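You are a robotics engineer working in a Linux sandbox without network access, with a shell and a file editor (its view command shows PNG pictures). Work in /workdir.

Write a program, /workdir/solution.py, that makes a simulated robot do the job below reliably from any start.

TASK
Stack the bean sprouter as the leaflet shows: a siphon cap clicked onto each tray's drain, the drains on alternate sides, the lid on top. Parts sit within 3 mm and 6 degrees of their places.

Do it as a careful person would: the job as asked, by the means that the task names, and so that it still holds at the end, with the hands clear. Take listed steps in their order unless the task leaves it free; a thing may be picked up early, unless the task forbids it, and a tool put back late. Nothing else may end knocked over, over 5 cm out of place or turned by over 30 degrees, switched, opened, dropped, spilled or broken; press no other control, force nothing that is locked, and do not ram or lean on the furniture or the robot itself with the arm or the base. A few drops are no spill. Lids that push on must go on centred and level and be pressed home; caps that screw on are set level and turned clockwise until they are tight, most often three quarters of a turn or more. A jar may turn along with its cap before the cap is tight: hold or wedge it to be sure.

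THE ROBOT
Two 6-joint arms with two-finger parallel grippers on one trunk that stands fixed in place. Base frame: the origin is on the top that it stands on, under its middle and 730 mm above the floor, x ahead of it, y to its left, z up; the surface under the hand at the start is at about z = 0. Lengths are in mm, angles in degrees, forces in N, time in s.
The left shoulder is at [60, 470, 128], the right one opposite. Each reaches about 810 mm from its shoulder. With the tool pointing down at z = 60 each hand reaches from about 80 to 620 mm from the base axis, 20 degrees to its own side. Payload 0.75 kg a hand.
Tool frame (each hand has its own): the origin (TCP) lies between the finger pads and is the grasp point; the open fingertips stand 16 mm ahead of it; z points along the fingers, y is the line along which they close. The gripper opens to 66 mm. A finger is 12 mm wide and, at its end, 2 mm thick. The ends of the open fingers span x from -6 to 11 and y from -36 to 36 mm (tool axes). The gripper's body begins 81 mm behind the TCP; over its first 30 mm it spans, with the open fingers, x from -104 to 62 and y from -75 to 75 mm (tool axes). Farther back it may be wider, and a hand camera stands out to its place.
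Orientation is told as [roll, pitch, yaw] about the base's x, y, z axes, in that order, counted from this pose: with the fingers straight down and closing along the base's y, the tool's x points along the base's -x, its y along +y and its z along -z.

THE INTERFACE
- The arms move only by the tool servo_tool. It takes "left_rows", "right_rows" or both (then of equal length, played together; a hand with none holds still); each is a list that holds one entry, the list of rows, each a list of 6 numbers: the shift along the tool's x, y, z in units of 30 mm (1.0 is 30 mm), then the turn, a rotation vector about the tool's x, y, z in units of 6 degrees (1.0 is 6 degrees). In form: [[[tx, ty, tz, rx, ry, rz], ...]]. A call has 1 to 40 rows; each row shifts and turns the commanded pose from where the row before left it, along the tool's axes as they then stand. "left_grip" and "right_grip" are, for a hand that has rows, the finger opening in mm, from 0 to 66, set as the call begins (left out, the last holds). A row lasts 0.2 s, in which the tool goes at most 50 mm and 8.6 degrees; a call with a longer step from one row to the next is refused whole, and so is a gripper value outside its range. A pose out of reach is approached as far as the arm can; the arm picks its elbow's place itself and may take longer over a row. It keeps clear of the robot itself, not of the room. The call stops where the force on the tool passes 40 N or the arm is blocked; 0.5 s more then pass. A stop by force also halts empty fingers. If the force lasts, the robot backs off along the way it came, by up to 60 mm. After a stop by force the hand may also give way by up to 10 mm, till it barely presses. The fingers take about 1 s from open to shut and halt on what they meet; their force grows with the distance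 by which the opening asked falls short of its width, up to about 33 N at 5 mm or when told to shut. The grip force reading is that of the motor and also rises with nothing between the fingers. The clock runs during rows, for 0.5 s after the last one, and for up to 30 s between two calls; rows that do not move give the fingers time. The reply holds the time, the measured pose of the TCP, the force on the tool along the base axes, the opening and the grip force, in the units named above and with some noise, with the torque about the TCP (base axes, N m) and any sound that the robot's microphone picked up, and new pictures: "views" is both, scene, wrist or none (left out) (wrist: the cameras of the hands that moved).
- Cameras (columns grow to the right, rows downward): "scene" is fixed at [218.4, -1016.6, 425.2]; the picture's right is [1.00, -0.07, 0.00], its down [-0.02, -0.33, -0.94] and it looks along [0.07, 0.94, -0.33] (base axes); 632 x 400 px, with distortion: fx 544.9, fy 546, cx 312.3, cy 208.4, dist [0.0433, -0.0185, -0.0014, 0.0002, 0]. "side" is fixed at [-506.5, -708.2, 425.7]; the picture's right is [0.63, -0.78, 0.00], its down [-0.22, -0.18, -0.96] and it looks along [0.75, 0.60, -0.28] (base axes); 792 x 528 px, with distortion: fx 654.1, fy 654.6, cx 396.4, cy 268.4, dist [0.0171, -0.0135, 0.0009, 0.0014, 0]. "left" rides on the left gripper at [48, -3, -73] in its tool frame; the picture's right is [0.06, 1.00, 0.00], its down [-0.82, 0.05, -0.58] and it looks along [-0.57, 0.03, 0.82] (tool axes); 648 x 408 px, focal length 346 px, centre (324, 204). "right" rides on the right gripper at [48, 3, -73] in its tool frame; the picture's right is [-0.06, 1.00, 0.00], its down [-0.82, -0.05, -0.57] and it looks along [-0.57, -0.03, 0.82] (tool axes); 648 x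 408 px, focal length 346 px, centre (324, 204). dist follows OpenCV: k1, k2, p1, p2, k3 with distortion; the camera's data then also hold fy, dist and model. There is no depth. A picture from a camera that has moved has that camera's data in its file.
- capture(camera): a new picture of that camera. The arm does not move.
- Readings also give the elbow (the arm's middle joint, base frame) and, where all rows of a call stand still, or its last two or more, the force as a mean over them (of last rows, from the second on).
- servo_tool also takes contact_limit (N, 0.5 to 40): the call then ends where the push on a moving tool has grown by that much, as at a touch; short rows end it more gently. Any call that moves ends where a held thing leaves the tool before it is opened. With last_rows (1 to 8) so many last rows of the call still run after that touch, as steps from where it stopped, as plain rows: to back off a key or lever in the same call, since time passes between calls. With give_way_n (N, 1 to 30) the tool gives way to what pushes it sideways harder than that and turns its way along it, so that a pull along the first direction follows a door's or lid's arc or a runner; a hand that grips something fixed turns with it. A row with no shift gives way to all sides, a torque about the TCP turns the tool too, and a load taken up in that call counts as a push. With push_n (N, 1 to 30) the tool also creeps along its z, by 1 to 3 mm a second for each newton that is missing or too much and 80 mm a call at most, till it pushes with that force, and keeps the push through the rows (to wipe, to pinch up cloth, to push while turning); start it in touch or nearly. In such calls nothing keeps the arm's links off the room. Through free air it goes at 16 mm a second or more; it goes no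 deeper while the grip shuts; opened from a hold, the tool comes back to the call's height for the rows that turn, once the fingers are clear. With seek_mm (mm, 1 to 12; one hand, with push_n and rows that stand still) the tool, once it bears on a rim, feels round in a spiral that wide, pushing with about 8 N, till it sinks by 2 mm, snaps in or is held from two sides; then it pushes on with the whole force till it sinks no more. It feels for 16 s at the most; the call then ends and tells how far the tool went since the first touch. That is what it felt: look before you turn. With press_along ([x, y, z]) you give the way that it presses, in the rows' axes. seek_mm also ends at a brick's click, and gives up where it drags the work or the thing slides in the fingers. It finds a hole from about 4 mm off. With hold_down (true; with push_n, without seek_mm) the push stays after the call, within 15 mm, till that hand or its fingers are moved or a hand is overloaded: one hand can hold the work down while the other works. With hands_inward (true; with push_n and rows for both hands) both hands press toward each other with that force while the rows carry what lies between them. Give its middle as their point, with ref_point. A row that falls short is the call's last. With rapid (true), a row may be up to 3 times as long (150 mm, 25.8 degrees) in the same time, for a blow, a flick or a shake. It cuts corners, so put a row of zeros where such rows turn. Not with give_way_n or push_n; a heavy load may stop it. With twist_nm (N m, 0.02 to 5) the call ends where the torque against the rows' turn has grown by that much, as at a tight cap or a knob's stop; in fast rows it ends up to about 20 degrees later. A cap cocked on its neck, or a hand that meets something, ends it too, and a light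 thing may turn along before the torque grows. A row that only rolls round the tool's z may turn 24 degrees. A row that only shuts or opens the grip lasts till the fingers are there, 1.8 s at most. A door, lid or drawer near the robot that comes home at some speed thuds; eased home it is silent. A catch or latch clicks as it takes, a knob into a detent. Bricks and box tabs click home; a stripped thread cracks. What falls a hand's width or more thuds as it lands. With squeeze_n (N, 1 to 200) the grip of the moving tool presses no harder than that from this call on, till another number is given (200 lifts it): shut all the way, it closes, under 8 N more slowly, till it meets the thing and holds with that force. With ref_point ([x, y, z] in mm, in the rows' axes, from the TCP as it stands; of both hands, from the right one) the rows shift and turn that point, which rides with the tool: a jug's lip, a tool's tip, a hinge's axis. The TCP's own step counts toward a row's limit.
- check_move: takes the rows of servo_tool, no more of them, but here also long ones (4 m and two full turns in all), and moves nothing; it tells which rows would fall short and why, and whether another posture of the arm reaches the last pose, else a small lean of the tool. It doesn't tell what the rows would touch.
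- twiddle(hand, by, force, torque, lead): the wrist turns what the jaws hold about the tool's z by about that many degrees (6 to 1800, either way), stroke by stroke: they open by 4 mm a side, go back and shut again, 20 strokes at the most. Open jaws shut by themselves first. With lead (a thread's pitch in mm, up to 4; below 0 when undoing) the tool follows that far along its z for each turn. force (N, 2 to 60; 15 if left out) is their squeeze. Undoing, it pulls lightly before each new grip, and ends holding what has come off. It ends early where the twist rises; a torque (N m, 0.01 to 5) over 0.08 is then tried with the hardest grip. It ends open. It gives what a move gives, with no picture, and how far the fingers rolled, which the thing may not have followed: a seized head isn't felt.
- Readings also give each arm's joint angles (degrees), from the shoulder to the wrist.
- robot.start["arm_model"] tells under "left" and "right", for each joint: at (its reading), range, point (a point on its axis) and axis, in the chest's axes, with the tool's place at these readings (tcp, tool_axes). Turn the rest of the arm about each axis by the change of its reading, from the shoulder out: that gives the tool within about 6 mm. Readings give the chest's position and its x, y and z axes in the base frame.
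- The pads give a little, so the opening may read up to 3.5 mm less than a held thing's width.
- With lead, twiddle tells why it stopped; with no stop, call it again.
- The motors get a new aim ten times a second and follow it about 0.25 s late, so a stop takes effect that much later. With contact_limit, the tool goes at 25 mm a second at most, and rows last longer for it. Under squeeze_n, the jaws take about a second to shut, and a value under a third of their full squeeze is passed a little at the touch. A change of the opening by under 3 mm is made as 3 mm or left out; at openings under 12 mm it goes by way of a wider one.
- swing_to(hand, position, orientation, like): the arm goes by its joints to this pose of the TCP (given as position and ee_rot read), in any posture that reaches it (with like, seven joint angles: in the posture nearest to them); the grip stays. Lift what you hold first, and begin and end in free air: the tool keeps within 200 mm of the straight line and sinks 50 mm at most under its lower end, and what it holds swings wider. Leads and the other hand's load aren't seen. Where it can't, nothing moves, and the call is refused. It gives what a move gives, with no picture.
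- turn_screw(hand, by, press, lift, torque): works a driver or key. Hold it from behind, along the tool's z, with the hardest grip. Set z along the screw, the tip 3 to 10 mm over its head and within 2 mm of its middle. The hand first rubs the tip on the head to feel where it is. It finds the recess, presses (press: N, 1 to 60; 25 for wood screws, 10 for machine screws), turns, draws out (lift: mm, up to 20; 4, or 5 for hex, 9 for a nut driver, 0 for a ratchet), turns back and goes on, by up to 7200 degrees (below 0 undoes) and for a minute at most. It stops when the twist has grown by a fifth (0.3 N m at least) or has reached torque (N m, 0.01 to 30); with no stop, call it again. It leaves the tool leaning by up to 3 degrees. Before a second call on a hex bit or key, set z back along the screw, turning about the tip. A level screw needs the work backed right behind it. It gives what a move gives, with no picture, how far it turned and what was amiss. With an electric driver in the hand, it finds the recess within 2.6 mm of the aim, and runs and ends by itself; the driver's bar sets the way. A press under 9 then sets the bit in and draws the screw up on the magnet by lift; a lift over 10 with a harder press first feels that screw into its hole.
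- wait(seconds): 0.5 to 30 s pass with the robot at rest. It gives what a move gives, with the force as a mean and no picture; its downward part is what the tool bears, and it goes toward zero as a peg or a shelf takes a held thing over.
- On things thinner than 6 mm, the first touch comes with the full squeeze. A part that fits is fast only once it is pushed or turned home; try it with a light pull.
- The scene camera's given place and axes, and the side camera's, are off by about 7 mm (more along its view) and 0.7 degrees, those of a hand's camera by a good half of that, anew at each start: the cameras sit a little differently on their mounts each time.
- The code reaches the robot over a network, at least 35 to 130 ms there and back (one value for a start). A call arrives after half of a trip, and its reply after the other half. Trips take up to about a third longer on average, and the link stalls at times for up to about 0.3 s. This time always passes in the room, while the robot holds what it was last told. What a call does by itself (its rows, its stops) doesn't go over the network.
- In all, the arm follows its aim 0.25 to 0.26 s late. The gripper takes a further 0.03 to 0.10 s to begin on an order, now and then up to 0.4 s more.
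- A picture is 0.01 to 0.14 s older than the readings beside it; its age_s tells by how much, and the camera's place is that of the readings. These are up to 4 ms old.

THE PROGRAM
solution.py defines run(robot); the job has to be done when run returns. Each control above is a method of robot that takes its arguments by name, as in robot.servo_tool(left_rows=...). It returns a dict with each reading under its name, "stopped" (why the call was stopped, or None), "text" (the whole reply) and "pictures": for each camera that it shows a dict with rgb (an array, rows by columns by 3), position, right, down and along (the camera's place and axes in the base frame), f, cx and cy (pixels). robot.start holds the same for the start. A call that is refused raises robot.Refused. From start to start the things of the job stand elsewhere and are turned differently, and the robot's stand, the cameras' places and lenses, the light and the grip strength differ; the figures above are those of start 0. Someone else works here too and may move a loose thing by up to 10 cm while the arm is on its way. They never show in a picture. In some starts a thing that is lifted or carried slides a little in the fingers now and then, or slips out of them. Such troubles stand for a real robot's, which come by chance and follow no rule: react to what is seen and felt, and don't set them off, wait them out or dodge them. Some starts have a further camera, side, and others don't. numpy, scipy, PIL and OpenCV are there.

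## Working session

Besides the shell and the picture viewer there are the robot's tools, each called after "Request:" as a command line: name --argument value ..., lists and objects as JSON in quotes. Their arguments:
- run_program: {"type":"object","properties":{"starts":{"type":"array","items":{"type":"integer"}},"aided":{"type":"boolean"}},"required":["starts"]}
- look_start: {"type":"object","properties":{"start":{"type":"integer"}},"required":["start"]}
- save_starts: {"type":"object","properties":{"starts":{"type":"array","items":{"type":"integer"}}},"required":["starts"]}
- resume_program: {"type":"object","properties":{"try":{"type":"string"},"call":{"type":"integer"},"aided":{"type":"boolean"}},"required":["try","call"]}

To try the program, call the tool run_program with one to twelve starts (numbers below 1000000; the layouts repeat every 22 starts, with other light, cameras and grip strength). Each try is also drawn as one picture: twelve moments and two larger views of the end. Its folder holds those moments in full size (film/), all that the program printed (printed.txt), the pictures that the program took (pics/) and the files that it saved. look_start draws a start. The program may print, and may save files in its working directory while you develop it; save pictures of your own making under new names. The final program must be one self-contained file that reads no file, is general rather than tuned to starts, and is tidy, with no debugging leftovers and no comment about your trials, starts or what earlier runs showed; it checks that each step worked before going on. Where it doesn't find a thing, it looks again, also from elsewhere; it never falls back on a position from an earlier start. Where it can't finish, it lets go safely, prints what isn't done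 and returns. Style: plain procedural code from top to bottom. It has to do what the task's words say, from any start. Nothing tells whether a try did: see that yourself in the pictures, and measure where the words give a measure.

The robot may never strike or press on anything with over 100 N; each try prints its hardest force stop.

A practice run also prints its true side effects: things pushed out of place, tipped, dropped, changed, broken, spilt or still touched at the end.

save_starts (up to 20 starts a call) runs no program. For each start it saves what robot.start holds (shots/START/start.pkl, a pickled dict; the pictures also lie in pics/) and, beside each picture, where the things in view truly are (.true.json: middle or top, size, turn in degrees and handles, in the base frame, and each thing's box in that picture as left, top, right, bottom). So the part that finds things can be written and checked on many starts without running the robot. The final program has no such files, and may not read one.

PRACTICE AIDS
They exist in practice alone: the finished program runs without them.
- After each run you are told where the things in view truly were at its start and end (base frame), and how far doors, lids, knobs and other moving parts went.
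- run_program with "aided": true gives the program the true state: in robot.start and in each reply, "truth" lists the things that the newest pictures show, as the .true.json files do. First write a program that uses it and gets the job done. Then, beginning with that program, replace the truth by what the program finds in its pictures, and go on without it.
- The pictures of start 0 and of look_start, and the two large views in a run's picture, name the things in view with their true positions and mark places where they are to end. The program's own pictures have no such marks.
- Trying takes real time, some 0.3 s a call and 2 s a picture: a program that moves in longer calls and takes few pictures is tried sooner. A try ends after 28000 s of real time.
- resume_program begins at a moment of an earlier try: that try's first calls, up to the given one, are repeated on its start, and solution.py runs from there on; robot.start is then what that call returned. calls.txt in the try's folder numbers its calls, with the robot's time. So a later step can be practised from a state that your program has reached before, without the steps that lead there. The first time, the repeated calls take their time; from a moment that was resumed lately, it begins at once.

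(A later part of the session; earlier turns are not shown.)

```bash
cd /workdir; cat src/p3_vision.py
```

```text
# ---------------------------------------------------------------- pictures

TABLE_COLOUR = np.array([104., 127., 153.])
LUMA = np.array([.299, .587, .114], np.float32)
HUES = {'green': (75, 150, .25), 'yellow': (38, 68, .3), 'orange': (8, 31, .27), 'rack': (20, 45, .2),
        'cap': (-22, 8, .35)}


def view_of(hand, reply):
    """A hand camera's picture with the arm's posture at that moment."""
    picture = reply['pictures'][hand]
    camera = from_axes(picture['right'], picture['down'], picture['along'], picture['position'])
    return {'hand': hand, 'rgb': picture['rgb'], 'f': picture['f'], 'centre': np.array([picture['cx'], picture['cy']]),
            'q': solve(hand, camera @ inverse(MOUNT[hand])), 'width': opening(hand), 'masks': {}}


def tool_of(view):
    return forward(view['hand'], view['q'] + bend(view['hand'], view['q']))


def camera_of(view):
    return tool_of(view) @ arm[view['hand']]['mount']


def project(view, points):
    return points[..., :2] / np.maximum(points[..., 2:], 1) * view['f'] + view['centre']


def pixels(image, places):
    """The image at these places; zero outside of it."""
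    places = (np.atleast_3d(places.T).T - .5).astype(np.float32) if places.ndim == 2 else (places - .5).astype(np.float32)
    return cv2.remap(image, places[..., 0], places[..., 1], cv2.INTER_LINEAR)


def balance(views):
    """Channel gains that give the table, the commonest bluish colour above the fingertips, its usual tint."""
    colours = np.vstack([view['rgb'][:110:2, ::4].reshape(-1, 3) for view in views]).astype(np.float32)
    colours = colours[(colours.min(1) > 45) & (colours.max(1) < 245)]
    tint = np.log(colours[:, [0, 2]] / colours[:, 1:2])
    tint = tint[tint[:, 1] > tint[:, 0]]
    counts, reds, blues = np.histogram2d(*tint.T, bins=60, range=[[-.6, .3], [-.3, .6]])
    i, j = np.unravel_index(cv2.GaussianBlur(counts, (0, 0), 1.5).argmax(), counts.shape)
    red, blue = np.exp(np.median(tint[np.hypot(*(tint - [reds[i], blues[j]]).T) < .07], 0))
    return (TABLE_COLOUR / TABLE_COLOUR[1] / [red, 1, blue]).astype(np.float32)


def image_of(view):
    if 'image' not in view:
        gain = arm[view['hand']]['gain']
        view['image'] = np.minimum(view['rgb'] * gain, 255 * gain.min())
    return view['image']


def hide(view, mask, points):
    """Clears the mask where points that are given in the tool frame block the view."""
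    seen = carry(inverse(arm[view['hand']]['mount']), points)
    if (seen[:, 2] > 8).any():
        hull = cv2.convexHull(project(view, seen[seen[:, 2] > 8]).astype(np.int32))
        cv2.fillConvexPoly(mask, hull, 0)
        cv2.polylines(mask, [hull], True, 0, 9)


def mask_of(view, kind):
    """1 where the picture has this kind's colour, else 0. Kind 'open' is all that the fingers leave in sight."""
    kind = 'white' if kind in ('dish', 'lid') else kind.rstrip('012')
    if kind in view['masks']:
        return view['masks'][kind]
    if kind == 'open':
        mask = np.zeros(view['rgb'].shape[:2], np.uint8)
        mask[3:-3, 3:-3] = 1
        for finger in np.split(hand_points(view['width'])[:-len(BODY_POINTS)], 2):
            hide(view, mask, finger)
    else:
        smooth = cv2.GaussianBlur(image_of(view), (0, 0), .8)
        hue, saturation, value = cv2.split(cv2.cvtColor(smooth / 255, cv2.COLOR_RGB2HSV))
        blueness = np.log((smooth[..., 2] + 3) / (smooth[..., 0] + 3))
        if kind == 'table':
            mask = (blueness > .22) & (hue > 180) & (hue < 240) & (view['rgb'].min(2) < 225)
        elif kind == 'white':
            mask = (blueness < .2) & (saturation < .3) & (value > .3) | (view['rgb'].min(2) > 240)
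        else:
            low, high, least = HUES[kind]
            if kind in TRAYS:
                glare = cv2.dilate(view['rgb'][..., int(kind == 'green')], np.ones((3, 3))) > 245
                high, least = high + 20 * glare * (kind != 'yellow'), least - .17 * glare
            elif kind == 'cap':
                least = least - .17 * (hue > 330) * (hue < 357) * (value > .35)
            mask = ((hue - low) % 360 < high - low) & (saturation > least) & (value > .1)
            if kind in TRAYS:
                pale_rim = (hue > low) & (hue < HUES[kind][1] + 6) & (saturation > .15) & (saturation < .5) & (value > .7)
                mask |= pale_rim & (cv2.dilate(mask.astype(np.uint8), np.ones((13, 13))) > 0)
    view['masks'][kind] = mask.astype(np.float32)
    return view['masks'][kind]


def peak(strength, offsets):
    """Place and height of each row's highest inner maximum."""
    k = strength[:, 1:-1].argmax(1) + 1
    before, at, after = (strength[np.arange(len(k)), k + d] for d in (-1, 0, 1))
    fraction = np.clip(.5 * (before - after) / np.minimum(before - 2 * at + after, -1e-6), -1, 1)
    return offsets[k] + fraction * (offsets[1] - offsets[0]), at * (at >= before) * (at >= after)


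def fall(profile):
    return profile[:, :-4] + profile[:, 1:-3] - profile[:, 3:-1] - profile[:, 4:]


def across(image, places, normals, offsets):
    return pixels(image, places[:, None] + normals[:, None] * offsets[:, None])


def fit_edges(view, pose, points, edges, normals, prior, spread, scale):
    """Pose in the camera's frame that lays model points on edges. Gives it, the misses and its information."""
    for _ in range(4):
        seen = carry(pose, points)
        miss = ((project(view, seen) - edges) * normals).sum(1)
        slope = np.column_stack([normals, -(normals * seen[:, :2]).sum(1) / seen[:, 2]]) * view['f'] / seen[:, 2:]
        slope = slope @ pose[:3, :3]
        slope = np.column_stack([slope, np.radians(np.cross(points, slope))])
        weight = 1 / (1 + (miss / scale) ** 2) ** 2 / scale ** 2
        information = slope.T @ (slope * weight[:, None])
        pull = slope.T @ (weight * miss) + to_steps(inverse(prior) @ pose) / spread ** 2
        pose = pose @ from_steps(-np.linalg.solve(information + np.diag(1 / spread ** 2), pull))
    return pose, miss, information


def find_mount(views):
    """The camera's place on the gripper, from the edges of the open fingers."""
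    view, points, tangents = views[0], [], []
    corners = np.array([(8.32, 0, 15.93), (-1.43, 0, 15.93), (-21.83, 5.68, -40), (15.68, 17.39, -20), (8.32, 2.14, 15.93)])
    for side in (-1, 1):
        placed = (corners + [0, np.mean([v['width'] for v in views]) / 2, 0]) * [1, side, 1]
        for a, b, count in ((0, 1, 10), (1, 2, 24), (3, 4, 20)):
            points.append(placed[a] + np.linspace(.12, .88, count)[:, None] * (placed[b] - placed[a]))
            tangents.append(np.tile(side * (placed[b] - placed[a]), (count, 1)))
    points, tangents = np.vstack(points), np.vstack(tangents)
    grey = cv2.GaussianBlur(np.mean([np.sqrt(v['rgb'].mean(2)) for v in views], 0).astype(np.float32), (0, 0), .7)
    pose = prior = inverse(MOUNT[view['hand']])
    for reach in (45, 30, 15, 8, 4, 2, 2):
        places = project(view, carry(pose, points))
        along = unit(project(view, carry(pose, points + .01 * tangents)) - places)
        normals, offsets = along[:, ::-1] * [-1, 1], np.arange(-reach - 2, reach + 2.1, .5)
        profile = across(grey, places, normals, offsets)
        offset, strength = peak(-fall(profile) * (profile[:, :-4] > 1.5), offsets[2:-2])
        edges = places + normals * offset[:, None]
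        good = (strength > 1.2) & (edges > 5).all(1) & (edges < 2 * view['centre'] - 5).all(1)
        pose, _, _ = fit_edges(view, pose, points[good], edges[good], normals[good], prior,
                               np.array([5, 5, 5, .4, .4, .4]), reach / 4)
    return inverse(pose)


# ---------------------------------------------------------------- outlines of things

def ring(half_x, half_y, radius, z, count=4):
    angles = np.radians(np.linspace(0, 90, count) + 90 * np.arange(4)[:, None])
    corners = np.array([(1, 1), (-1, 1), (-1, -1), (1, -1)]) * [half_x - radius, half_y - radius]
    flat = (corners[:, None] + radius * np.stack([np.cos(angles), np.sin(angles)], -1)).reshape(-1, 2)
    return np.column_stack([flat, np.full(len(flat), z)])


def outline(name, z):
    """Points whose hull is a thing's shape. At height z its foot may be sunk in a tray below."""
    if name.startswith('cap'):
        return np.vstack([ring(r, r, r, at, 7) for r, at in ((8.4, -11.5), (9, -10.9), (9, 10.5), (8, 11.5))])
    top, corner = (TOP[name], 1) if name == 'lid' else (TOP[name] - .7, 5)
    foot = 3 if name == 'dish' else FOOT
    sunk = np.clip(TOP[BELOW[name]] + where[BELOW[name]][2, 3] - z, 0, FOOT) if name in BELOW and z > 25 else 0
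    return np.vstack([ring(74.6, 54.6, corner - .6, top), ring(75.2, 55.2, corner, top - .6),
                      ring(75.2, 55.2, corner, foot + .6), ring(74.6, 54.6, corner - .6, foot), ring(71, 51, .5, sunk, 2)])


def silhouette(view, pose, model, step):
    """Points along the model's silhouette: in its own frame, in the picture, and their outward normals."""
    seen = carry(pose, model)
    flat = project(view, seen)
    a = cv2.convexHull(flat.astype(np.float32), returnPoints=False)[:, 0]
    b = np.roll(a, -1)
    run = flat[b] - flat[a]
    length = np.r_[0, np.cumsum(np.linalg.norm(run, axis=1))]
    at = np.arange(0, length[-1], max(step, length[-1] / 600))
    k = np.searchsorted(length, at, side='right') - 1
    share = (at - length[k]) / (length[k + 1] - length[k])
    share = share * seen[a[k], 2] / (share * seen[a[k], 2] + (1 - share) * seen[b[k], 2])
    points = model[a[k]] + share[:, None] * (model[b[k]] - model[a[k]])
    places, normals = project(view, carry(pose, points)), unit(run[k])[:, ::-1] * [1, -1]
    return points, places, normals * np.sign(((places - flat.mean(0)) * normals).sum(1))[:, None]


def edge_offsets(view, name, places, normals, heights, reach):
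    """Where the edge lies along each normal. Colour finds it; brightness, which is sharper, places it.

    A tray's rim ends where its gleam ends, and its wall where the dark seam below it begins.
    """
    offsets = np.arange(-reach - 4, reach + 4.1, .5)
    profile = across(image_of(view), places, normals, offsets)
    darkening, offsets = fall(330 * (profile / 255) ** 2.2 @ LUMA), offsets[2:-2]
    offset, strength = peak(np.abs(darkening[:, 4:-4]), offsets[4:-4])
    if name in ('dish', 'lid'):
        return offset, strength
    tint = profile[:, 2:-2] - (profile[:, 2:-2] @ LUMA)[..., None]
    tint = (tint * unit(tint[:, :3].mean(1) - tint[:, -3:].mean(1))[:, None]).sum(2)
    rough, contrast = peak(2 * fall(tint)[:, 2:-2], offsets[4:-4])
    rim, seam = heights > 42, (heights < 7) & (name in ('yellow', 'orange'))
    sharp = (strength > 30) & (np.abs(offset - rough) < 1.2) & ~rim
    expected = rough + np.where(rim, .9, -.7)
    dark, fading = peak(np.maximum(darkening, 0) * (np.abs(offsets - expected[:, None]) < 2.7), offsets)
    fading = fading * (rim | seam) * (np.abs(dark - expected) < 2.1)
    offset = np.where(sharp, offset, rough + .3)
    return (offset + (dark - offset) * fading ** 2 / (fading ** 2 + 18 ** 2),
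            np.max([contrast, sharp * strength, fading], 0))


def band_share(view, kind, region, free):
    """The share of this colour in a band just within the region's border."""
    band = (np.abs(cv2.distanceTransform(region, cv2.DIST_L2, 3) - 14) < 10) * free
    return (band * mask_of(view, kind)).sum() / (band.sum() + 1)


def strays(view, name, places, z, free):
    """Whether a silhouette has bare table within it or, if the table is its background, the thing's colour round it."""
    inside = cv2.fillConvexPoly(np.zeros(view['rgb'].shape[:2], np.uint8), cv2.convexHull(places.astype(np.int32)), 1)
    weight = (z < 20 and name not in stack[:-1]) * (1 if name in TRAYS else .3)
    return band_share(view, 'table', inside, free) + weight * band_share(view, name, 1 - inside, free) > .07


def fit_outline(view, name, guess, spread, reaches=(24, 12, 6)):
    """Fits a thing's silhouette, first to its colour's mask and then to the picture's edges."""
    model, mask, free = outline(name, guess[2, 3]), mask_of(view, name), mask_of(view, 'open').copy()
    if name in ('yellow', 'orange') and 'rack' in where:
        hide(view, free, carry(inverse(tool_of(view)) @ where['rack'], ring(73, 23, 1, 5, 2)))
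    pose = prior = inverse(camera_of(view)) @ guess
    spread, step = np.array(spread, float), 1.5 if name.startswith('cap') else 3
    if carry(pose, model)[:, 2].min() < 5:
        return None
    for reach in reaches:
        points, places, normals = silhouette(view, pose, model, 2 * step)
        offsets = np.arange(-reach - 4, reach + 5.)
        sums = np.cumsum(across(mask, places, normals, offsets), 1)
        drop = 2 * sums[:, 4:-4] - sums[:, :-8] - sums[:, 8:]
        k = (drop - np.abs(offsets[4:-4]) / reach).argmax(1)
        edges = places + normals * (offsets[4:-4][k, None] + .5)
        good = (drop[np.arange(len(k)), k] > 2.8) & (pixels(free, edges)[0] > .9)
        if good.sum() < 12:
            return None
        pose, _, _ = fit_edges(view, pose, points[good], edges[good], normals[good], prior, spread, reach / 2.5)
    for reach in (3, 2, 2):
        points, places, normals = silhouette(view, pose, model, step)
        offset, strength = edge_offsets(view, name, places, normals, points[:, 2], reach)
        edges = places + normals * offset[:, None]
        inside, outside = across(mask, edges, normals, np.array([-3., 3.])).T
        good = (strength > 16) & (inside > .5) & (outside < .5) & (pixels(free, edges)[0] > .9)
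        if good.sum() < 20:
            return None
        pose, miss, information = fit_edges(view, pose, points[good], edges[good], normals[good], prior, spread, reach / 2)
    hits, in_sight = (np.abs(miss) < 1).sum(), (pixels(free, places)[0] > .9).sum()
    if name in TOP and hits < .85 * in_sight and strays(view, name, places, guess[2, 3], free):
        return None
    return {'view': view, 'name': name, 'seen': pose, 'pose': camera_of(view) @ pose, 'information': information,
            'match': hits / max(in_sight, 1), 'whole': hits / len(points),
            'edges': edges[good], 'normals': normals[good], 'points': points[good], 'miss': miss}


VENTS = np.array([(side * 44.8 + 6.3 * k, y, TOP['lid']) for side in (-1, 1) for y in (-24.1, 24.1) for k in range(-2, 3)])


def fit_lid(view, guess, spread):
    """Fits the lid by its dark vents, which show against any background, and by as much of its outline as shows."""
    grey, pose = view['rgb'].mean(2).astype(np.float32), inverse(camera_of(view)) @ guess
    prior, dark = pose, cv2.morphologyEx(grey, cv2.MORPH_BLACKHAT, np.ones((9, 9)))

    def scan(image, middles, half_x, half_y):
        steps = np.stack(np.meshgrid(np.arange(-half_x, half_x + .1, .5), np.arange(-half_y, half_y + .1, .5), [0.]), -1)
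        steps = steps.reshape(-1, 3)
        return steps, pixels(image, project(view, carry(pose, middles[:, None] + steps)))

    steps, seen = scan(cv2.GaussianBlur(dark, (0, 0), 4), VENTS, 24, 24)
    pose = pose @ shift(*steps[np.sqrt(seen).sum(0).argmax()])
    for reach, scale in ((8, 4), (8, 2), (2, .7), (2, .5), (2, .5)):
        steps, seen = scan(cv2.GaussianBlur(dark, (0, 0), 1), VENTS, reach, reach / 2)
        middles = VENTS + np.repeat(steps[seen.reshape(4, 5, -1).sum(1).argmax(1)], 5, 0)
        steps, seen = scan(grey, middles, 3.5, 13.5)
        least, usual = np.percentile(seen[:, (np.abs(steps) > [2.7, 12.7, 1]).any(1)], [5, 50], axis=1)
        weight = np.maximum(.92 - seen / (usual[:, None] + 1), 0)
        good = (least > .7 * usual) & (usual > .5 * usual.max()) & (weight.mean(1) > .02)
        if good.sum() < 8:
            return None
        middles = middles[good] + weight[good] @ steps / weight[good].sum(1)[:, None]
        vents = (np.repeat(VENTS[good], 2, 0), np.repeat(project(view, carry(pose, middles)), 2, 0),
                 np.tile(np.eye(2), (good.sum(), 1)))
        points, places, normals = silhouette(view, pose, outline('lid', guess[2, 3]), 10)
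        offset, strength = edge_offsets(view, 'lid', places, normals, points[:, 2], 3)
        clear = (strength > 30) & (points[:, 2] > 8) & (pixels(mask_of(view, 'open'), places)[0] > .9) & (scale < 1)
        rim = points[clear], (places + normals * offset[:, None])[clear], normals[clear]
        pose, miss, _ = fit_edges(view, pose, *map(np.vstack, zip(vents, rim)), prior, np.array(spread, float), scale)
    return {'pose': camera_of(view) @ pose, 'match': np.sum(np.abs(miss[:2 * good.sum()]) < .6) / VENTS[:, :2].size,
            'whole': 1, 'edges': np.vstack([vents[1], rim[1]]), 'miss': miss, 'seen': pose, 'name': 'lid'}


def round_drain(view, pose, height, half_x, half_y):
    """A fine grid of steps from a tray's drain, and the colours that the view shows there at this height above it."""
    steps = np.stack(np.meshgrid(np.arange(-half_x, half_x, .25), np.arange(-half_y, half_y, .25), [0.]), -1)[:, :, 0]
    return steps, pixels(image_of(view), project(view, carry(inverse(camera_of(view)) @ pose, DRAIN + height * UP + steps)))


def cap_offset(view, pose):
    """How far the round top of a cap lies from a tray's drain; None if none shows near it."""
    steps, patch = round_drain(view, pose, 8, 30, 30)
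    hue, saturation, _ = cv2.split(cv2.cvtColor(cv2.GaussianBlur(patch, (0, 0), 1) / 255, cv2.COLOR_RGB2HSV))
    redness = np.clip(1 - wrap(hue) / 18, 0, 1) * (np.abs(wrap(hue)) < 45) * (saturation > .12)
    radius = np.hypot(*np.mgrid[-12:12.1:.25, -12:12.1:.25])
    disc, around = radius < 8.7, (radius > 8.7) & (radius < 12)
    score = cv2.filter2D(redness, -1, disc / disc.sum() - around / around.sum())
    return steps.reshape(-1, 3)[score.argmax()] if score.max() > .45 else None


def hole_offset(view, pose):
    """How far the grey hole of a tray's drain lies from where this pose has it; None if it does not show."""
    steps, patch = round_drain(view, pose, -1, 24, 12)
    colour = cv2.GaussianBlur(np.ptp(patch, axis=2), (0, 0), 1)
    radius = np.hypot(*np.mgrid[-4:4.1:.25, -4:4.1:.25])
    around = cv2.erode(colour, (np.abs(radius - 3.6) < .3).astype(np.uint8), borderValue=0)
    within = cv2.blur(colour, (9, 9))
    score = (around - within) / (around + within + 10)
    near = np.linalg.norm(steps - steps.reshape(-1, 3)[score.argmax()], axis=2) < 3.4
    weight = near * np.maximum(np.median(colour[near]) / 2 + np.percentile(colour[near], 80) / 4 - colour, 0)
    return np.average(steps.reshape(-1, 3), 0, weight.ravel() + 1e-9) if score.max() > .3 else None


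# ---------------------------------------------------------------- the table from above

CELL = 4.
GRID = np.stack(np.meshgrid(np.arange(-40, 700, CELL), np.arange(-640, 600, CELL), [0.]), -1)[:, :, 0]


def from_above(view, kind, heights):
    """Map of the table: 1 where the view shows this colour at all of the heights, -1 where it does not, else 0."""
    back, ground = inverse(camera_of(view)), []
    signed = (2 * mask_of(view, kind) - 1) * mask_of(view, 'open')
    for z in heights:
        seen = carry(back, GRID + z * UP)
        ground.append(pixels(signed, project(view, seen)) * (seen[..., 2] > 20) * (seen[..., 2] < 560))
    return np.min(ground, 0)


def best_box(evidence, half_x, half_y, border=16):
    """Pose of the rectangle that best fills the evidence and has none of it round about."""
    reach = int((np.hypot(half_x, half_y) + border) / CELL) + 1
    x, y = CELL * np.mgrid[-reach:reach + 1, -reach:reach + 1][::-1]
    best, place = -9, None
    for yaw in range(0, 180, 6):
        c, s = np.cos(np.radians(yaw)), np.sin(np.radians(yaw))
        beyond = np.maximum(np.abs(c * x + s * y) - half_x, np.abs(c * y - s * x) - half_y)
        inner, rim, outer = beyond < 0, (beyond < 0) & (beyond > -border), (beyond > 0) & (beyond < border)
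        kernel = (inner / inner.sum() + rim / rim.sum() - outer / outer.sum()) / 3
        _, score, _, (column, row) = cv2.minMaxLoc(cv2.filter2D(evidence, -1, kernel, borderType=cv2.BORDER_CONSTANT))
        if score > best:
            best, place = score, shift(*GRID[row, column]) @ turn(2, yaw)
    return place
```

```bash
cd /workdir; cat src/p4_survey.py src/p4b_caps.py src/p5_move.py | head -c 29000
```

```text
def map_of(views, kind, heights):
    maps = np.array([from_above(view, kind, heights) for view in views])
    return maps.sum(0) / (np.abs(maps).sum(0) + .5)


def in_picture(view, point, margin=0):
    seen = carry(inverse(camera_of(view)), point)
    place = project(view, seen)
    return 20 < seen[2] < 520 and (place > margin).all() and (place < 2 * view['centre'] - margin).all()


def good_fits(views, name, guess, spread, reaches=(24, 12, 6)):
    fits = [fit_outline(view, name, guess, spread, reaches) for view in views if in_picture(view, guess[:3, 3], -40)]
    return [fit for fit in fits if fit and fit['match'] > .5 and fit['whole'] > .3]


def merit(fit):
    return fit['whole'] * fit['match'] ** 2


def facing(pose, like):
    """A box's pose or the same turned half round, whichever is nearer to the other pose."""
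    return pose if pose[:3, 0] @ like[:3, 0] > 0 else pose @ turn(2, 180)


# ---------------------------------------------------------------- calibration

SAG_USUAL = np.array([0, 0, -.3, .5, .5, 0])
SAG_SPREAD = np.array([.01, .3, .5, .7, .7, .01])


def calibrate(fits):
    """Finds the joints' zero errors and sag, and the places of the things on the table, that suit all fits."""
    names = sorted({fit['name'] for fit in fits})
    spread = np.r_[np.tile(np.r_[np.full(6, 2.), SAG_SPREAD], 2), np.full(3 * len(names), 1e3)]
    for tolerance in (300, 100, 30, 12, 12, 12, 12):
        normal = np.diag(1 / spread ** 2)
        pull = np.concatenate([np.r_[arm[hand]['zero'], arm[hand]['sag'] - SAG_USUAL] for hand in HANDS])
        pull = np.r_[pull, np.zeros(3 * len(names))] / spread ** 2
        for fit in fits:
            hand, q = fit['view']['hand'], fit['view']['q']
            pose, points, axes = chain(hand, q + bend(hand, q))
            seen = pose @ arm[hand]['mount'] @ fit['seen']
            turned = seen[:3, :3]
            miss = to_steps(inverse(facing(where[fit['name']], seen)) @ seen)
            by_joint = np.hstack([np.radians(np.cross(axes, seen[:3, 3] - points)) @ turned, axes @ turned]).T
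            slope = np.zeros((6, len(spread)))
            first, thing = 12 * HANDS.index(hand), 24 + 3 * names.index(fit['name'])
            slope[:, first:first + 12] = np.hstack([by_joint, by_joint * gravity(hand, q)])
            slope[:3, thing:thing + 2], slope[5, thing + 2] = -turned[:2].T, -1
            noise = np.linalg.inv(fit['information'] + np.eye(6) / 400) + .1 ** 2 * by_joint @ by_joint.T
            weight = np.linalg.inv(noise)
            fit['misfit'] = miss @ weight @ miss
            weight /= 1 + fit['misfit'] / tolerance
            normal += slope.T @ weight @ slope
            pull += slope.T @ weight @ miss
        step = -np.linalg.solve(normal, pull)
        for hand, change in zip(HANDS, step[:24].reshape(2, 2, 6)):
            arm[hand].update(zero=arm[hand]['zero'] + change[0], sag=arm[hand]['sag'] + change[1])
        for name, (x, y, yaw) in zip(names, step[24:].reshape(-1, 3)):
            where[name] = shift(x, y, 0) @ where[name] @ turn(2, yaw)


def blank_out(evidence, pose, half_x, half_y):
    inside = (np.abs(carry(inverse(pose), GRID)[..., :2]) < [half_x, half_y]).all(2)
    return np.where(inside, -1, evidence).astype(np.float32)


def table_area(views):
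    """Map with 1 on the table and 0 beside it."""
    bare = cv2.morphologyEx((map_of(views, 'table', (0,)) > .3).astype(np.uint8), cv2.MORPH_OPEN, np.ones((7, 7)))
    return cv2.fillConvexPoly(np.zeros(bare.shape, np.float32), cv2.convexHull(cv2.findNonZero(bare)), 1)


def find_box(views, name, area, spread, z=0.):
    """Of the rectangles of a thing's colour at this height, the one that its outline suits best: score, pose and fits."""
    evidence = np.where(area > 0, map_of(views, name, (z + FLOOR, z + TOP[name] - 1)), -.5).astype(np.float32)
    best = .5, None, []
    for _ in range(3):
        guess = shift(0, 0, z) @ best_box(evidence, 75, 55)
        evidence = blank_out(evidence, guess, 75, 55)
        fits = good_fits(views, name, guess, spread, (45, 24, 12, 6) if spread[0] > 10 else (24, 12, 6))
        fits = [fit for fit in fits if abs(fit['pose'][2, 3] - z) < 4 * spread[2] and lean(fit['pose']) < 4 * spread[3]]
        score = sum(map(merit, fits))
        if score > best[0]:
            best = score, guess, fits
    return best


def sprout_side(views, name, pose):
    """How much more ragged the tray's floor is at its -x end, where the sprouts lie, than at its drain's end."""
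    x, y = np.mgrid[22:58:4., -28:29:4.].reshape(2, -1)
    patch, votes = np.column_stack([x, y, np.full(len(x), 14.)]), []
    for view in views:
        camera = camera_of(view)
        eye, ends = carry(inverse(pose), camera[:3, 3]), []
        grey = np.log(image_of(view).mean(2) + 8)
        ragged = np.abs(cv2.GaussianBlur(grey, (0, 0), .9) - cv2.GaussianBlur(grey, (0, 0), 2.5))
        for points in (patch * [-1, 1, 1], patch):
            at_rim = points + (eye - points) * (TOP[name] - 14) / (eye[2] - 14)
            places = project(view, carry(inverse(camera) @ pose, points))
            seen = (np.abs(at_rim[:, :2]) < [68, 48]).all(1) & (pixels(mask_of(view, 'open'), places)[0] > .9)
            if seen.mean() > .3 and eye[2] > 60 and np.linalg.norm(eye) < 480:
                ends.append(np.median(pixels(ragged, places)[0][seen]) + .003)
        if len(ends) == 2:
            votes.append(np.log(ends[0] / ends[1]))
    return float(np.sum(votes))


def note_rack(views, area):
    evidence = np.where(area > 0, map_of(views, 'rack', (9,)), -.5)
    for name in TOP:
        evidence = blank_out(evidence, where[name], 80, 60) if name in where else evidence
    where['rack'] = best_box(evidence, 70, 20)


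def make_sense_of(views):
    """Calibrates both arms on the pictures and notes where the big things are."""
    for hand in HANDS:
        own = [view for view in views if view['hand'] == hand]
        arm[hand]['gain'] = balance(own)
        arm[hand]['mount'] = find_mount(own)
    fits = []
    for names, spread in ((TRAYS, (20, 20, 15, 5, 5, 8)), (('dish', 'lid'), (8, 8, 4, 1.5, 1.5, 5))):
        area = table_area(views)
        for name in names:
            _, where[name], found = find_box(views, name, area, spread)
            fits += found
            if not found:
                del where[name]
        calibrate(fits)
    for _ in range(2):
        calibrate([fit for name in TOP if name in where for fit in good_fits(views, name, where[name], (8, 8, 6, 2, 2, 4))])
    for name in TRAYS:
        if name in where and sprout_side(views, name, where[name]) < 0:
            where[name] = where[name] @ turn(2, 180)
    pose = best_box(-map_of(views, 'table', (0,)), 210, 96.5)
    where['leaflet'] = facing(pose, turn(2, heading(pose[:3, 3]) - 90))
    note_rack(views, area)


def bare_share(view, pose, half_x, half_y, z):
    """The share of a rectangle in whose place the view shows bare table."""
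    x, y = np.mgrid[-1:1:15j, -1:1:11j].reshape(2, -1)
    seen = carry(inverse(camera_of(view)) @ pose, np.column_stack([x * half_x, y * half_y, z + 0 * x]))
    bare = pixels(mask_of(view, 'table') * mask_of(view, 'open'), project(view, seen))[0]
    return np.mean(bare * (seen[:, 2] > 20) * (seen[:, 2] < 450))


# ---------------------------------------------------------------- finding the caps

CAP_SPREAD = np.array([5., 5, 5, 15, 15, 15])


def cap_frame(place, axis):
    """A cap's pose from its middle and the way to its closed end; where it lies, y is level."""
    level_axis = unit(np.cross(UP, axis) + [0, 1e-3, 0])
    return from_axes(np.cross(level_axis, axis), level_axis, axis, place)


def red_patches(view, kind='cap'):
    """Each red patch's ray in the camera's frame and its area, both for a depth of 1."""
    mask = (mask_of(view, kind) * mask_of(view, 'open')).astype(np.uint8)
    _, _, stats, middles = cv2.connectedComponentsWithStats(mask)
    return [(np.r_[(middle + .5 - view['centre']) / view['f'], 1], area / view['f'] ** 2)
            for middle, area in zip(middles[1:], stats[1:, 4]) if area > 30]


def cap_fits(views, guess, reach=14, kind='cap'):
    """Fits of a cap's outline to the red patch that lies nearest to the guess in each view."""
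    fits = []
    for view in views:
        camera = camera_of(view)
        seen = carry(inverse(camera), guess[:3, 3])
        ways = [ray * seen[2] - seen for ray, area in red_patches(view, kind) if 100 < area * seen[2] ** 2 < 1100]
        way = min(ways, key=np.linalg.norm, default=None)
        if way is not None and np.linalg.norm(way) < reach:
            fits.append(fit_outline(view, kind, shift(*camera[:3, :3] @ way) @ guess, CAP_SPREAD, (6, 4)))
    return [fit for fit in fits if fit and fit['match'] > .5 and fit['whole'] > .35]


def blend(fits, guess, spread):
    """The pose that suits the guess and all fits, the cameras' places being a little unsure."""
    normal, pull = np.diag(1 / np.square(spread)), np.zeros(6)
    for fit in fits:
        noise = np.linalg.inv(fit['information'] / 4 + np.diag(.1 / CAP_SPREAD ** 2)) + np.diag([1, 1, 1, .2, .2, .2])
        normal, pull = normal + np.linalg.inv(noise), pull + np.linalg.solve(noise, to_steps(inverse(guess) @ fit['pose']))
    pose = guess @ from_steps(np.linalg.solve(normal, pull))
    return cap_frame(pose[:3, 3], pose[:3, 2])


def bore_vote(fit):
    """Above 0 if the end in sight bears out that the bore is at -z, below 0 if it is the other way round."""
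    view, seen = fit['view'], fit['seen']
    facing_us = -seen[:3, 2] @ unit(seen[:3, 3])
    end, red = np.sign(facing_us) * CAP_LENGTH / 2, image_of(view)[..., 0]
    rim, middle = (pixels(red, project(view, carry(seen, np.vstack([ring(r, r, r, end) for r in radii]))))
                   for radii in ((7,), (1, 2, 3)))
    dark = np.log((np.percentile(rim, 30) + 5) / (np.percentile(middle, 20) + 5))
    return float(np.clip(.4 - 5 * dark, -2, 1) * np.sign(facing_us) * max(abs(facing_us) - .3, 0) ** 2 * 800 / seen[2, 3])


def fit_cap(views, place):
    """A cap's pose near this place and how sure it is which end is which; None if no cap is there."""
    views = sorted((v for v in views if in_picture(v, place)), key=lambda v: np.linalg.norm(camera_of(v)[:3, 3] - place))[:6]
    best, found = .35, None
    for axis in [turn(2, yaw)[:3, 0] for yaw in range(0, 180, 30)] + [UP]:
        pose = cap_frame(place, axis)
        for _ in range(2):
            fits = cap_fits(views, pose)
            pose = blend(fits, pose, 3 * CAP_SPREAD)
        score = sum(fit['whole'] * np.exp(-np.sum((fit['pose'][:3, 2] - pose[:3, 2]) ** 2) / .05) for fit in fits)
        if score > best:
            best, found = score, (pose, sum(bore_vote(fit) for fit in fits))
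    if found and found[1] < 0:
        return cap_frame(found[0][:3, 3], -found[0][:3, 2]), -found[1]
    return found


def resting_place(eye, way):
    """Where a cap that is seen in this direction would lie: in a tray or on the table."""
    for name in sorted((name for name in TOP if name in where), key=lambda name: -where[name][2, 3]):
        place = eye + way * (where[name][2, 3] + FLOOR + CAP_RADIUS - eye[2]) / way[2]
        if (np.abs(carry(inverse(where[name]), place)[:2]) < [75, 55]).all():
            return place
    return eye + way * (CAP_RADIUS - eye[2]) / way[2]


def red_places(views):
    """Places where the views show something red of a cap's size, the most often seen first."""
    places, leaflet = [], as_boxes([(where['leaflet'], *solid) for solid in solids('leaflet')])
    for view in views:
        camera = camera_of(view)
        for ray, area in red_patches(view):
            eye, way = camera[:3, 3], camera[:3, :3] @ ray
            place = resting_place(eye, way)
            depth = (place - eye) @ camera[:3, 2]
            if (0 < depth < 500 and 60 < area * depth ** 2 < 1100 and place[0] < 640 and place[1] > -595
                    and distances(np.linspace(eye, place, 30), leaflet).min() > 0):
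                places.append(place)
    places, found = np.reshape(places, (-1, 3)), []
    while len(places):
        near = np.linalg.norm(places[:, None] - places, axis=2) < 13
        group = near[near.sum(1).argmax()]
        found.append(np.median(places[group], 0))
        places = places[~group]
    return found


# ---------------------------------------------------------------- moving and looking

def park(hand):
    return shift(270, -470 * SIDE[hand], 250) @ DOWN


def check(hand, stopped):
    if stopped:
        if 'left the tool' not in stopped:
            arm[hand]['barred'].append(joints(hand))
        raise Retry('the %s arm was stopped: %s' % (hand, stopped))


def go(hand, pose, speed=30.):
    path = find_way(hand, pose)
    if path is None:
        raise Retry('the %s hand has no free way' % hand)
    check(hand, follow(hand, path, speed))
    learn_lead(hand)


def slide(hand, pose, grip=None):
    """Moves the tool slowly on a straight line."""
    check(hand, follow(hand, line(hand, tool(hand), pose, 6.), 8., grip))


def raised(pose, height):
    return shift(0, 0, height) @ pose


def shoulder_turn(hand, q, depth):
    """The turn of the shoulder that lowers the tool by so much."""
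    pose, points, axes = chain(hand, q)
    return np.degrees(-depth / np.cross(axes[1], pose[:3, 3] - points[1])[2]) * np.eye(6)[1]


def over(hand, pose, height):
    """The pose from which the shoulder alone brings the tool down to the given one."""
    q = solve(hand, pose)
    return forward(hand, q - shoulder_turn(hand, q, height))


def lower(hand, z):
    """Lowers the tool to this height by the shoulder alone: while the other joints rest, it keeps its line."""
    state, q = arm[hand], motors(hand)
    command = solve(hand, state['command'])
    state['sense'][1] = 1
    command[1] = q[1] + lead(hand, q, state['sense'])[1] - .3
    for _ in range(2):
        step = shoulder_turn(hand, q, tool(hand)[2, 3] - z)
        stopped = send(hand, [forward(hand, command + step * share) for share in (.25, .5, .75, 1, 1)])
        command = command + step
        if stopped or not .7 < tool(hand)[2, 3] - z < 3:
            break
    return stopped


def ease_off(hand):
    """Takes the shoulder's push off whatever the tool rests on."""
    state, q = arm[hand], motors(hand)
    command = solve(hand, state['command'])
    state['sense'][1] = 0
    command[1] = min(command[1], q[1] + lead(hand, q, state['sense'])[1])
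    send(hand, [forward(hand, command)] * 2)


def bear_down(hand, force):
    """Adds to the joints' commands what it takes for the fingertips to push straight down harder by this force."""
    pose, points, axes = chain(hand, motors(hand))
    torque = -force * np.cross(axes, carry(pose @ PAD, [0, 0, 6]) - points)[:, 2] / 1000
    command = solve(hand, arm[hand]['command'])
    return send(hand, [forward(hand, command + share * torque / STIFFNESS) for share in (.33, .67, 1)])


def look(hand):
    """Takes a picture. A big thing in whose place it shows bare table is noted as lost."""
    view = view_of(hand, robot.capture(camera=hand))
    for name in where:
        size = (60, 11, 8) if name == 'rack' else (65, 45, .7 * TOP[name]) if name in TOP else None
        known = name in lost + stack[:-1] + [arm[holder]['load'] for holder in HANDS]
        if size and not known and bare_share(view, where[name], *size) > .1:
            lost.append(name)
    return view


def viewpoints(hand, target, slants, distance, boxes, aim=20):
    """Poses with room round them from which the hand's camera sees the target, each with its bearing and slant."""
    shape = np.vstack([hand_points(66), load_points(hand)])
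    for slant in slants:
        for bearing in range(0, 360, 15):
            pose = view_pose(hand, target, bearing, slant, distance, aim)
            q = solve(hand, pose)
            if in_range(q) > 4 and clearance(hand, [q], boxes, shape) > 22:
                yield pose, bearing, slant


def travel(hand, pose):
    """The longest way that a joint has to turn to get there."""
    return np.abs(solve(hand, pose) - joints(hand)).max()


def pinch(place, bearing, tilt):
    """Tool pose with the pads at the place. The fingers close across the bearing and point along it by the tilt."""
    return shift(*place) @ turn(2, bearing) @ turn(1, -tilt) @ DOWN @ inverse(PAD)


def room_for(hand, pose, width, boxes, height=35):
    """The room that the hand has on its way straight down to a pose; a joint's degree to spare counts as 2 mm."""
    shape = hand_points(width)
    heights = carry(pose, shape)[:, 2]
    path = [solve(hand, raised(pose, z)) for z in (0, height / 3, height)]
    spare = 2 * min(in_range(q) for q in path)
    if heights.min() < 1 or spare < 0:
        return -1
    return min(clearance(hand, path, boxes, shape, table=False), heights[-len(BODY_POINTS):].min(), spare)


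# ---------------------------------------------------------------- choosing grasps

def seat(name, lower_pose):
    return lower_pose @ shift(0, 0, TOP[BELOW[name]] - FOOT)


def thickness(name, grasp):
    """How much of a tray's wall or of the lid's knob this grasp has between the jaws."""
    return 3 if name in TRAYS else 44 if abs(grasp[0, 1]) > .7 else 16


def plan_carry(hand, name, seats, placed=None):
    """Score, grasp and seat of the best way to take a tray by a wall, or the lid by its knob, to one of the seats."""
    best = (-99, None, None)
    boxes = obstacles(hand, [name], placed, park(OTHER[hand]))
    walls = [((0, -53.5, 35), 0), ((0, 53.5, 35), 0), ((-73.5, 0, 35), 90), ((73.5, 0, 35), 90)]
    for place, along in [((0, 0, 23), 0), ((0, 0, 23), 90)] if name == 'lid' else walls:
        for bearing in (along, along + 180):
            for tilt in (0, -10, 10, -20, 20, -30, 30):
                grasp = pinch(place, bearing, tilt)
                start, size = where[name] @ grasp, thickness(name, grasp)
                room = min(room_for(hand, start, size + 30, boxes, 60), room_for(hand, raised(start, 45), 66, boxes, 0))
                for pose in seats if room > 4 else ():
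                    least = min(room, room_for(hand, pose @ grasp, size + 22, boxes))
                    way = np.abs(solve(hand, start) - solve(hand, pose @ grasp)).max()
                    score = min(least, 26) - abs(tilt) / 4 - way / 40 - along / 9 + whim(1)
                    if least > 4 and score > best[0]:
                        best = score, grasp, pose
    return best


def posture(pose):
    """1 for a cap that stands on its mouth, -1 for one on its closed end, 0 for one that lies."""
    return int(pose[2, 2] / .85)


def cap_grasps(name, tilts, boxes, hand='right'):
    """Room, opening, tool pose and the cap's pose, with its y along the jaws, for each grasp; the roomiest first."""
    pose, grasps = where[name], []
    if posture(pose):
        sides = [(bearing, 18) for bearing in range(0, 360, 30)]
    else:
        sides = [(heading(pose[:3, 2]) + turned, size) for turned, size in ((0, 18), (180, 18), (90, 23), (270, 23))]
    for bearing, size in sides:
        cap = shift(*pose[:3, 3]) @ turn(2, bearing) @ turn(1, 90 - 90 * posture(pose)) if posture(pose) else pose
        for tilt in tilts:
            tips = 6 * np.cos(np.radians(tilt)) + 5 * abs(np.sin(np.radians(tilt)))
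            place = pose[:3, 3] + (5.5 * UP if posture(pose) else 2 * (size == 18) * pose[:3, 2] + (tips - 6) * UP)
            for higher in (0, 3):
                grasp = pinch(place + higher * UP, bearing, tilt)
                room, width = max((min(room_for(hand, grasp, size + 2 * gap, boxes), gap), size + 2 * gap)
                                  for gap in (13, 7, 4))
                if room > 0:
                    grasps.append((room - 2 * higher - (size - 18) / 2 - (tilt / 30) ** 2 + whim(1), width, grasp, cap))
                if room > 5:
                    break
    return sorted(grasps, key=lambda grasp: -grasp[0])


def free_spots(near, boxes):
    """Places on the table with room round them, the nearest first."""
    spots = np.array([(x, y, 9.) for x in range(130, 480, 30) for y in range(-530, -40, 30)])
    spots = spots[distances(spots, boxes) > 32]
    return spots[np.argsort(np.linalg.norm(spots - near, axis=1))]


def plan_standing(name, boxes, later):
    """Opening, grasp, cap pose and goal of a move that stands a lying cap on its mouth; None if there is none.

    The goal is clear of the later obstacles too.
    """
    if posture(where[name]):
        return None
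    for room, width, grasp, cap in cap_grasps(name, (45, 50, -45), boxes):
        held = inverse(grasp) @ cap
        if room < 5 or carry(shift(0, 0, CAP_LENGTH / 2) @ inverse(held), hand_points(width))[:, 2].min() < 3:
            continue
        for x, y, _ in free_spots(cap[:3, 3], later):
            if max(room_for('right', pinch((x, y, 17), bearing, 0), 44, later) for bearing in (0, 90, 270)) > 15:
                goals = [shift(x, y, CAP_LENGTH / 2) @ turn(2, spin) for spin in range(0, 360, 30)]
                rooms = [min(room_for('right', goal @ inverse(held), 36, boxes), 18) for goal in goals]
                if max(rooms) > 9:
                    ways = [np.abs(solve('right', goal @ inverse(held)) - solve('right', grasp)).max() for goal in goals]
                    return width, grasp, cap, goals[np.argmax(rooms - np.divide(ways, 50))]
    return None


def plan_laying(hand, name, boxes, later):
    """The same for a move that lays a cap where the right hand can stand it up later."""
    tilts = (45, -45) if posture(where[name]) else range(-60, 61, 15)
    for _, width, grasp, cap in cap_grasps(name, tilts, boxes, hand)[:8]:
        held = inverse(grasp) @ cap
        for spot in free_spots(cap[:3, 3], later):
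            for yaw in range(0, 360, 30):
                if min(room_for('right', pinch(spot + 2 * UP, yaw + off, 45), 44, later) for off in (-12, 12)) > 13:
                    for spin in (0, 180):
                        goal = cap_frame(spot, -turn(2, yaw)[:3, 0]) @ turn(2, spin)
                        if room_for(hand, goal @ inverse(held), 36, boxes) > 10:
                            return width, grasp, cap, goal
    return None


def best_spin(drain, held, boxes):
    """The room that there is to bring a held cap down on the top of a drain, and the turn of its mouth for that."""
    goals = [drain @ turn(2, spin) for spin in range(0, 360, 15)]
    rooms = [room_for('right', goal @ shift(0, 0, -5) @ inverse(held), 28, boxes, 72) for goal in goals]
    return max(rooms), goals[np.argmax(rooms)]


def ways_to_press(drain):
    """Score, hand and tool pose of each way to set the fingertips' lowest edge on the middle of a drain's cap."""
    ways = []
    for hand in HANDS:
        boxes = obstacles(hand, other_at=park(OTHER[hand]))
        for tilt in (0, 12, -12):
            for bearing in range(0, 360, 15):
                pose = pinch(drain + 12 * UP, bearing, tilt) @ shift(-5 * np.sign(tilt), 0, -6)
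                room = min(room_for(hand, pose, 0, boxes, 55), 15)
                ways += [(room - 2 * abs(tilt) - travel(hand, pose) / 15 + whim(2), hand, pose)] * bool(room > 2)
    return ways


def plan_fitting(name, tray, boxes):
    """Opening, grasp and cap pose for taking a standing cap to a tray's drain; None if there are none."""
    best, plan = 3, None
    for tilt in (0, 10, -10, 20, -20, 30) if posture(where[name]) == 1 else ():
        for room, width, grasp, cap in cap_grasps(name, [tilt], boxes)[:1]:
            score = min(best_spin(where[tray] @ shift(*DRAIN), inverse(grasp) @ cap, boxes)[0], 2 * room, 24) - abs(tilt) / 5
            if score > best:
                best, plan = score, (width, grasp, cap)
    return plan
```

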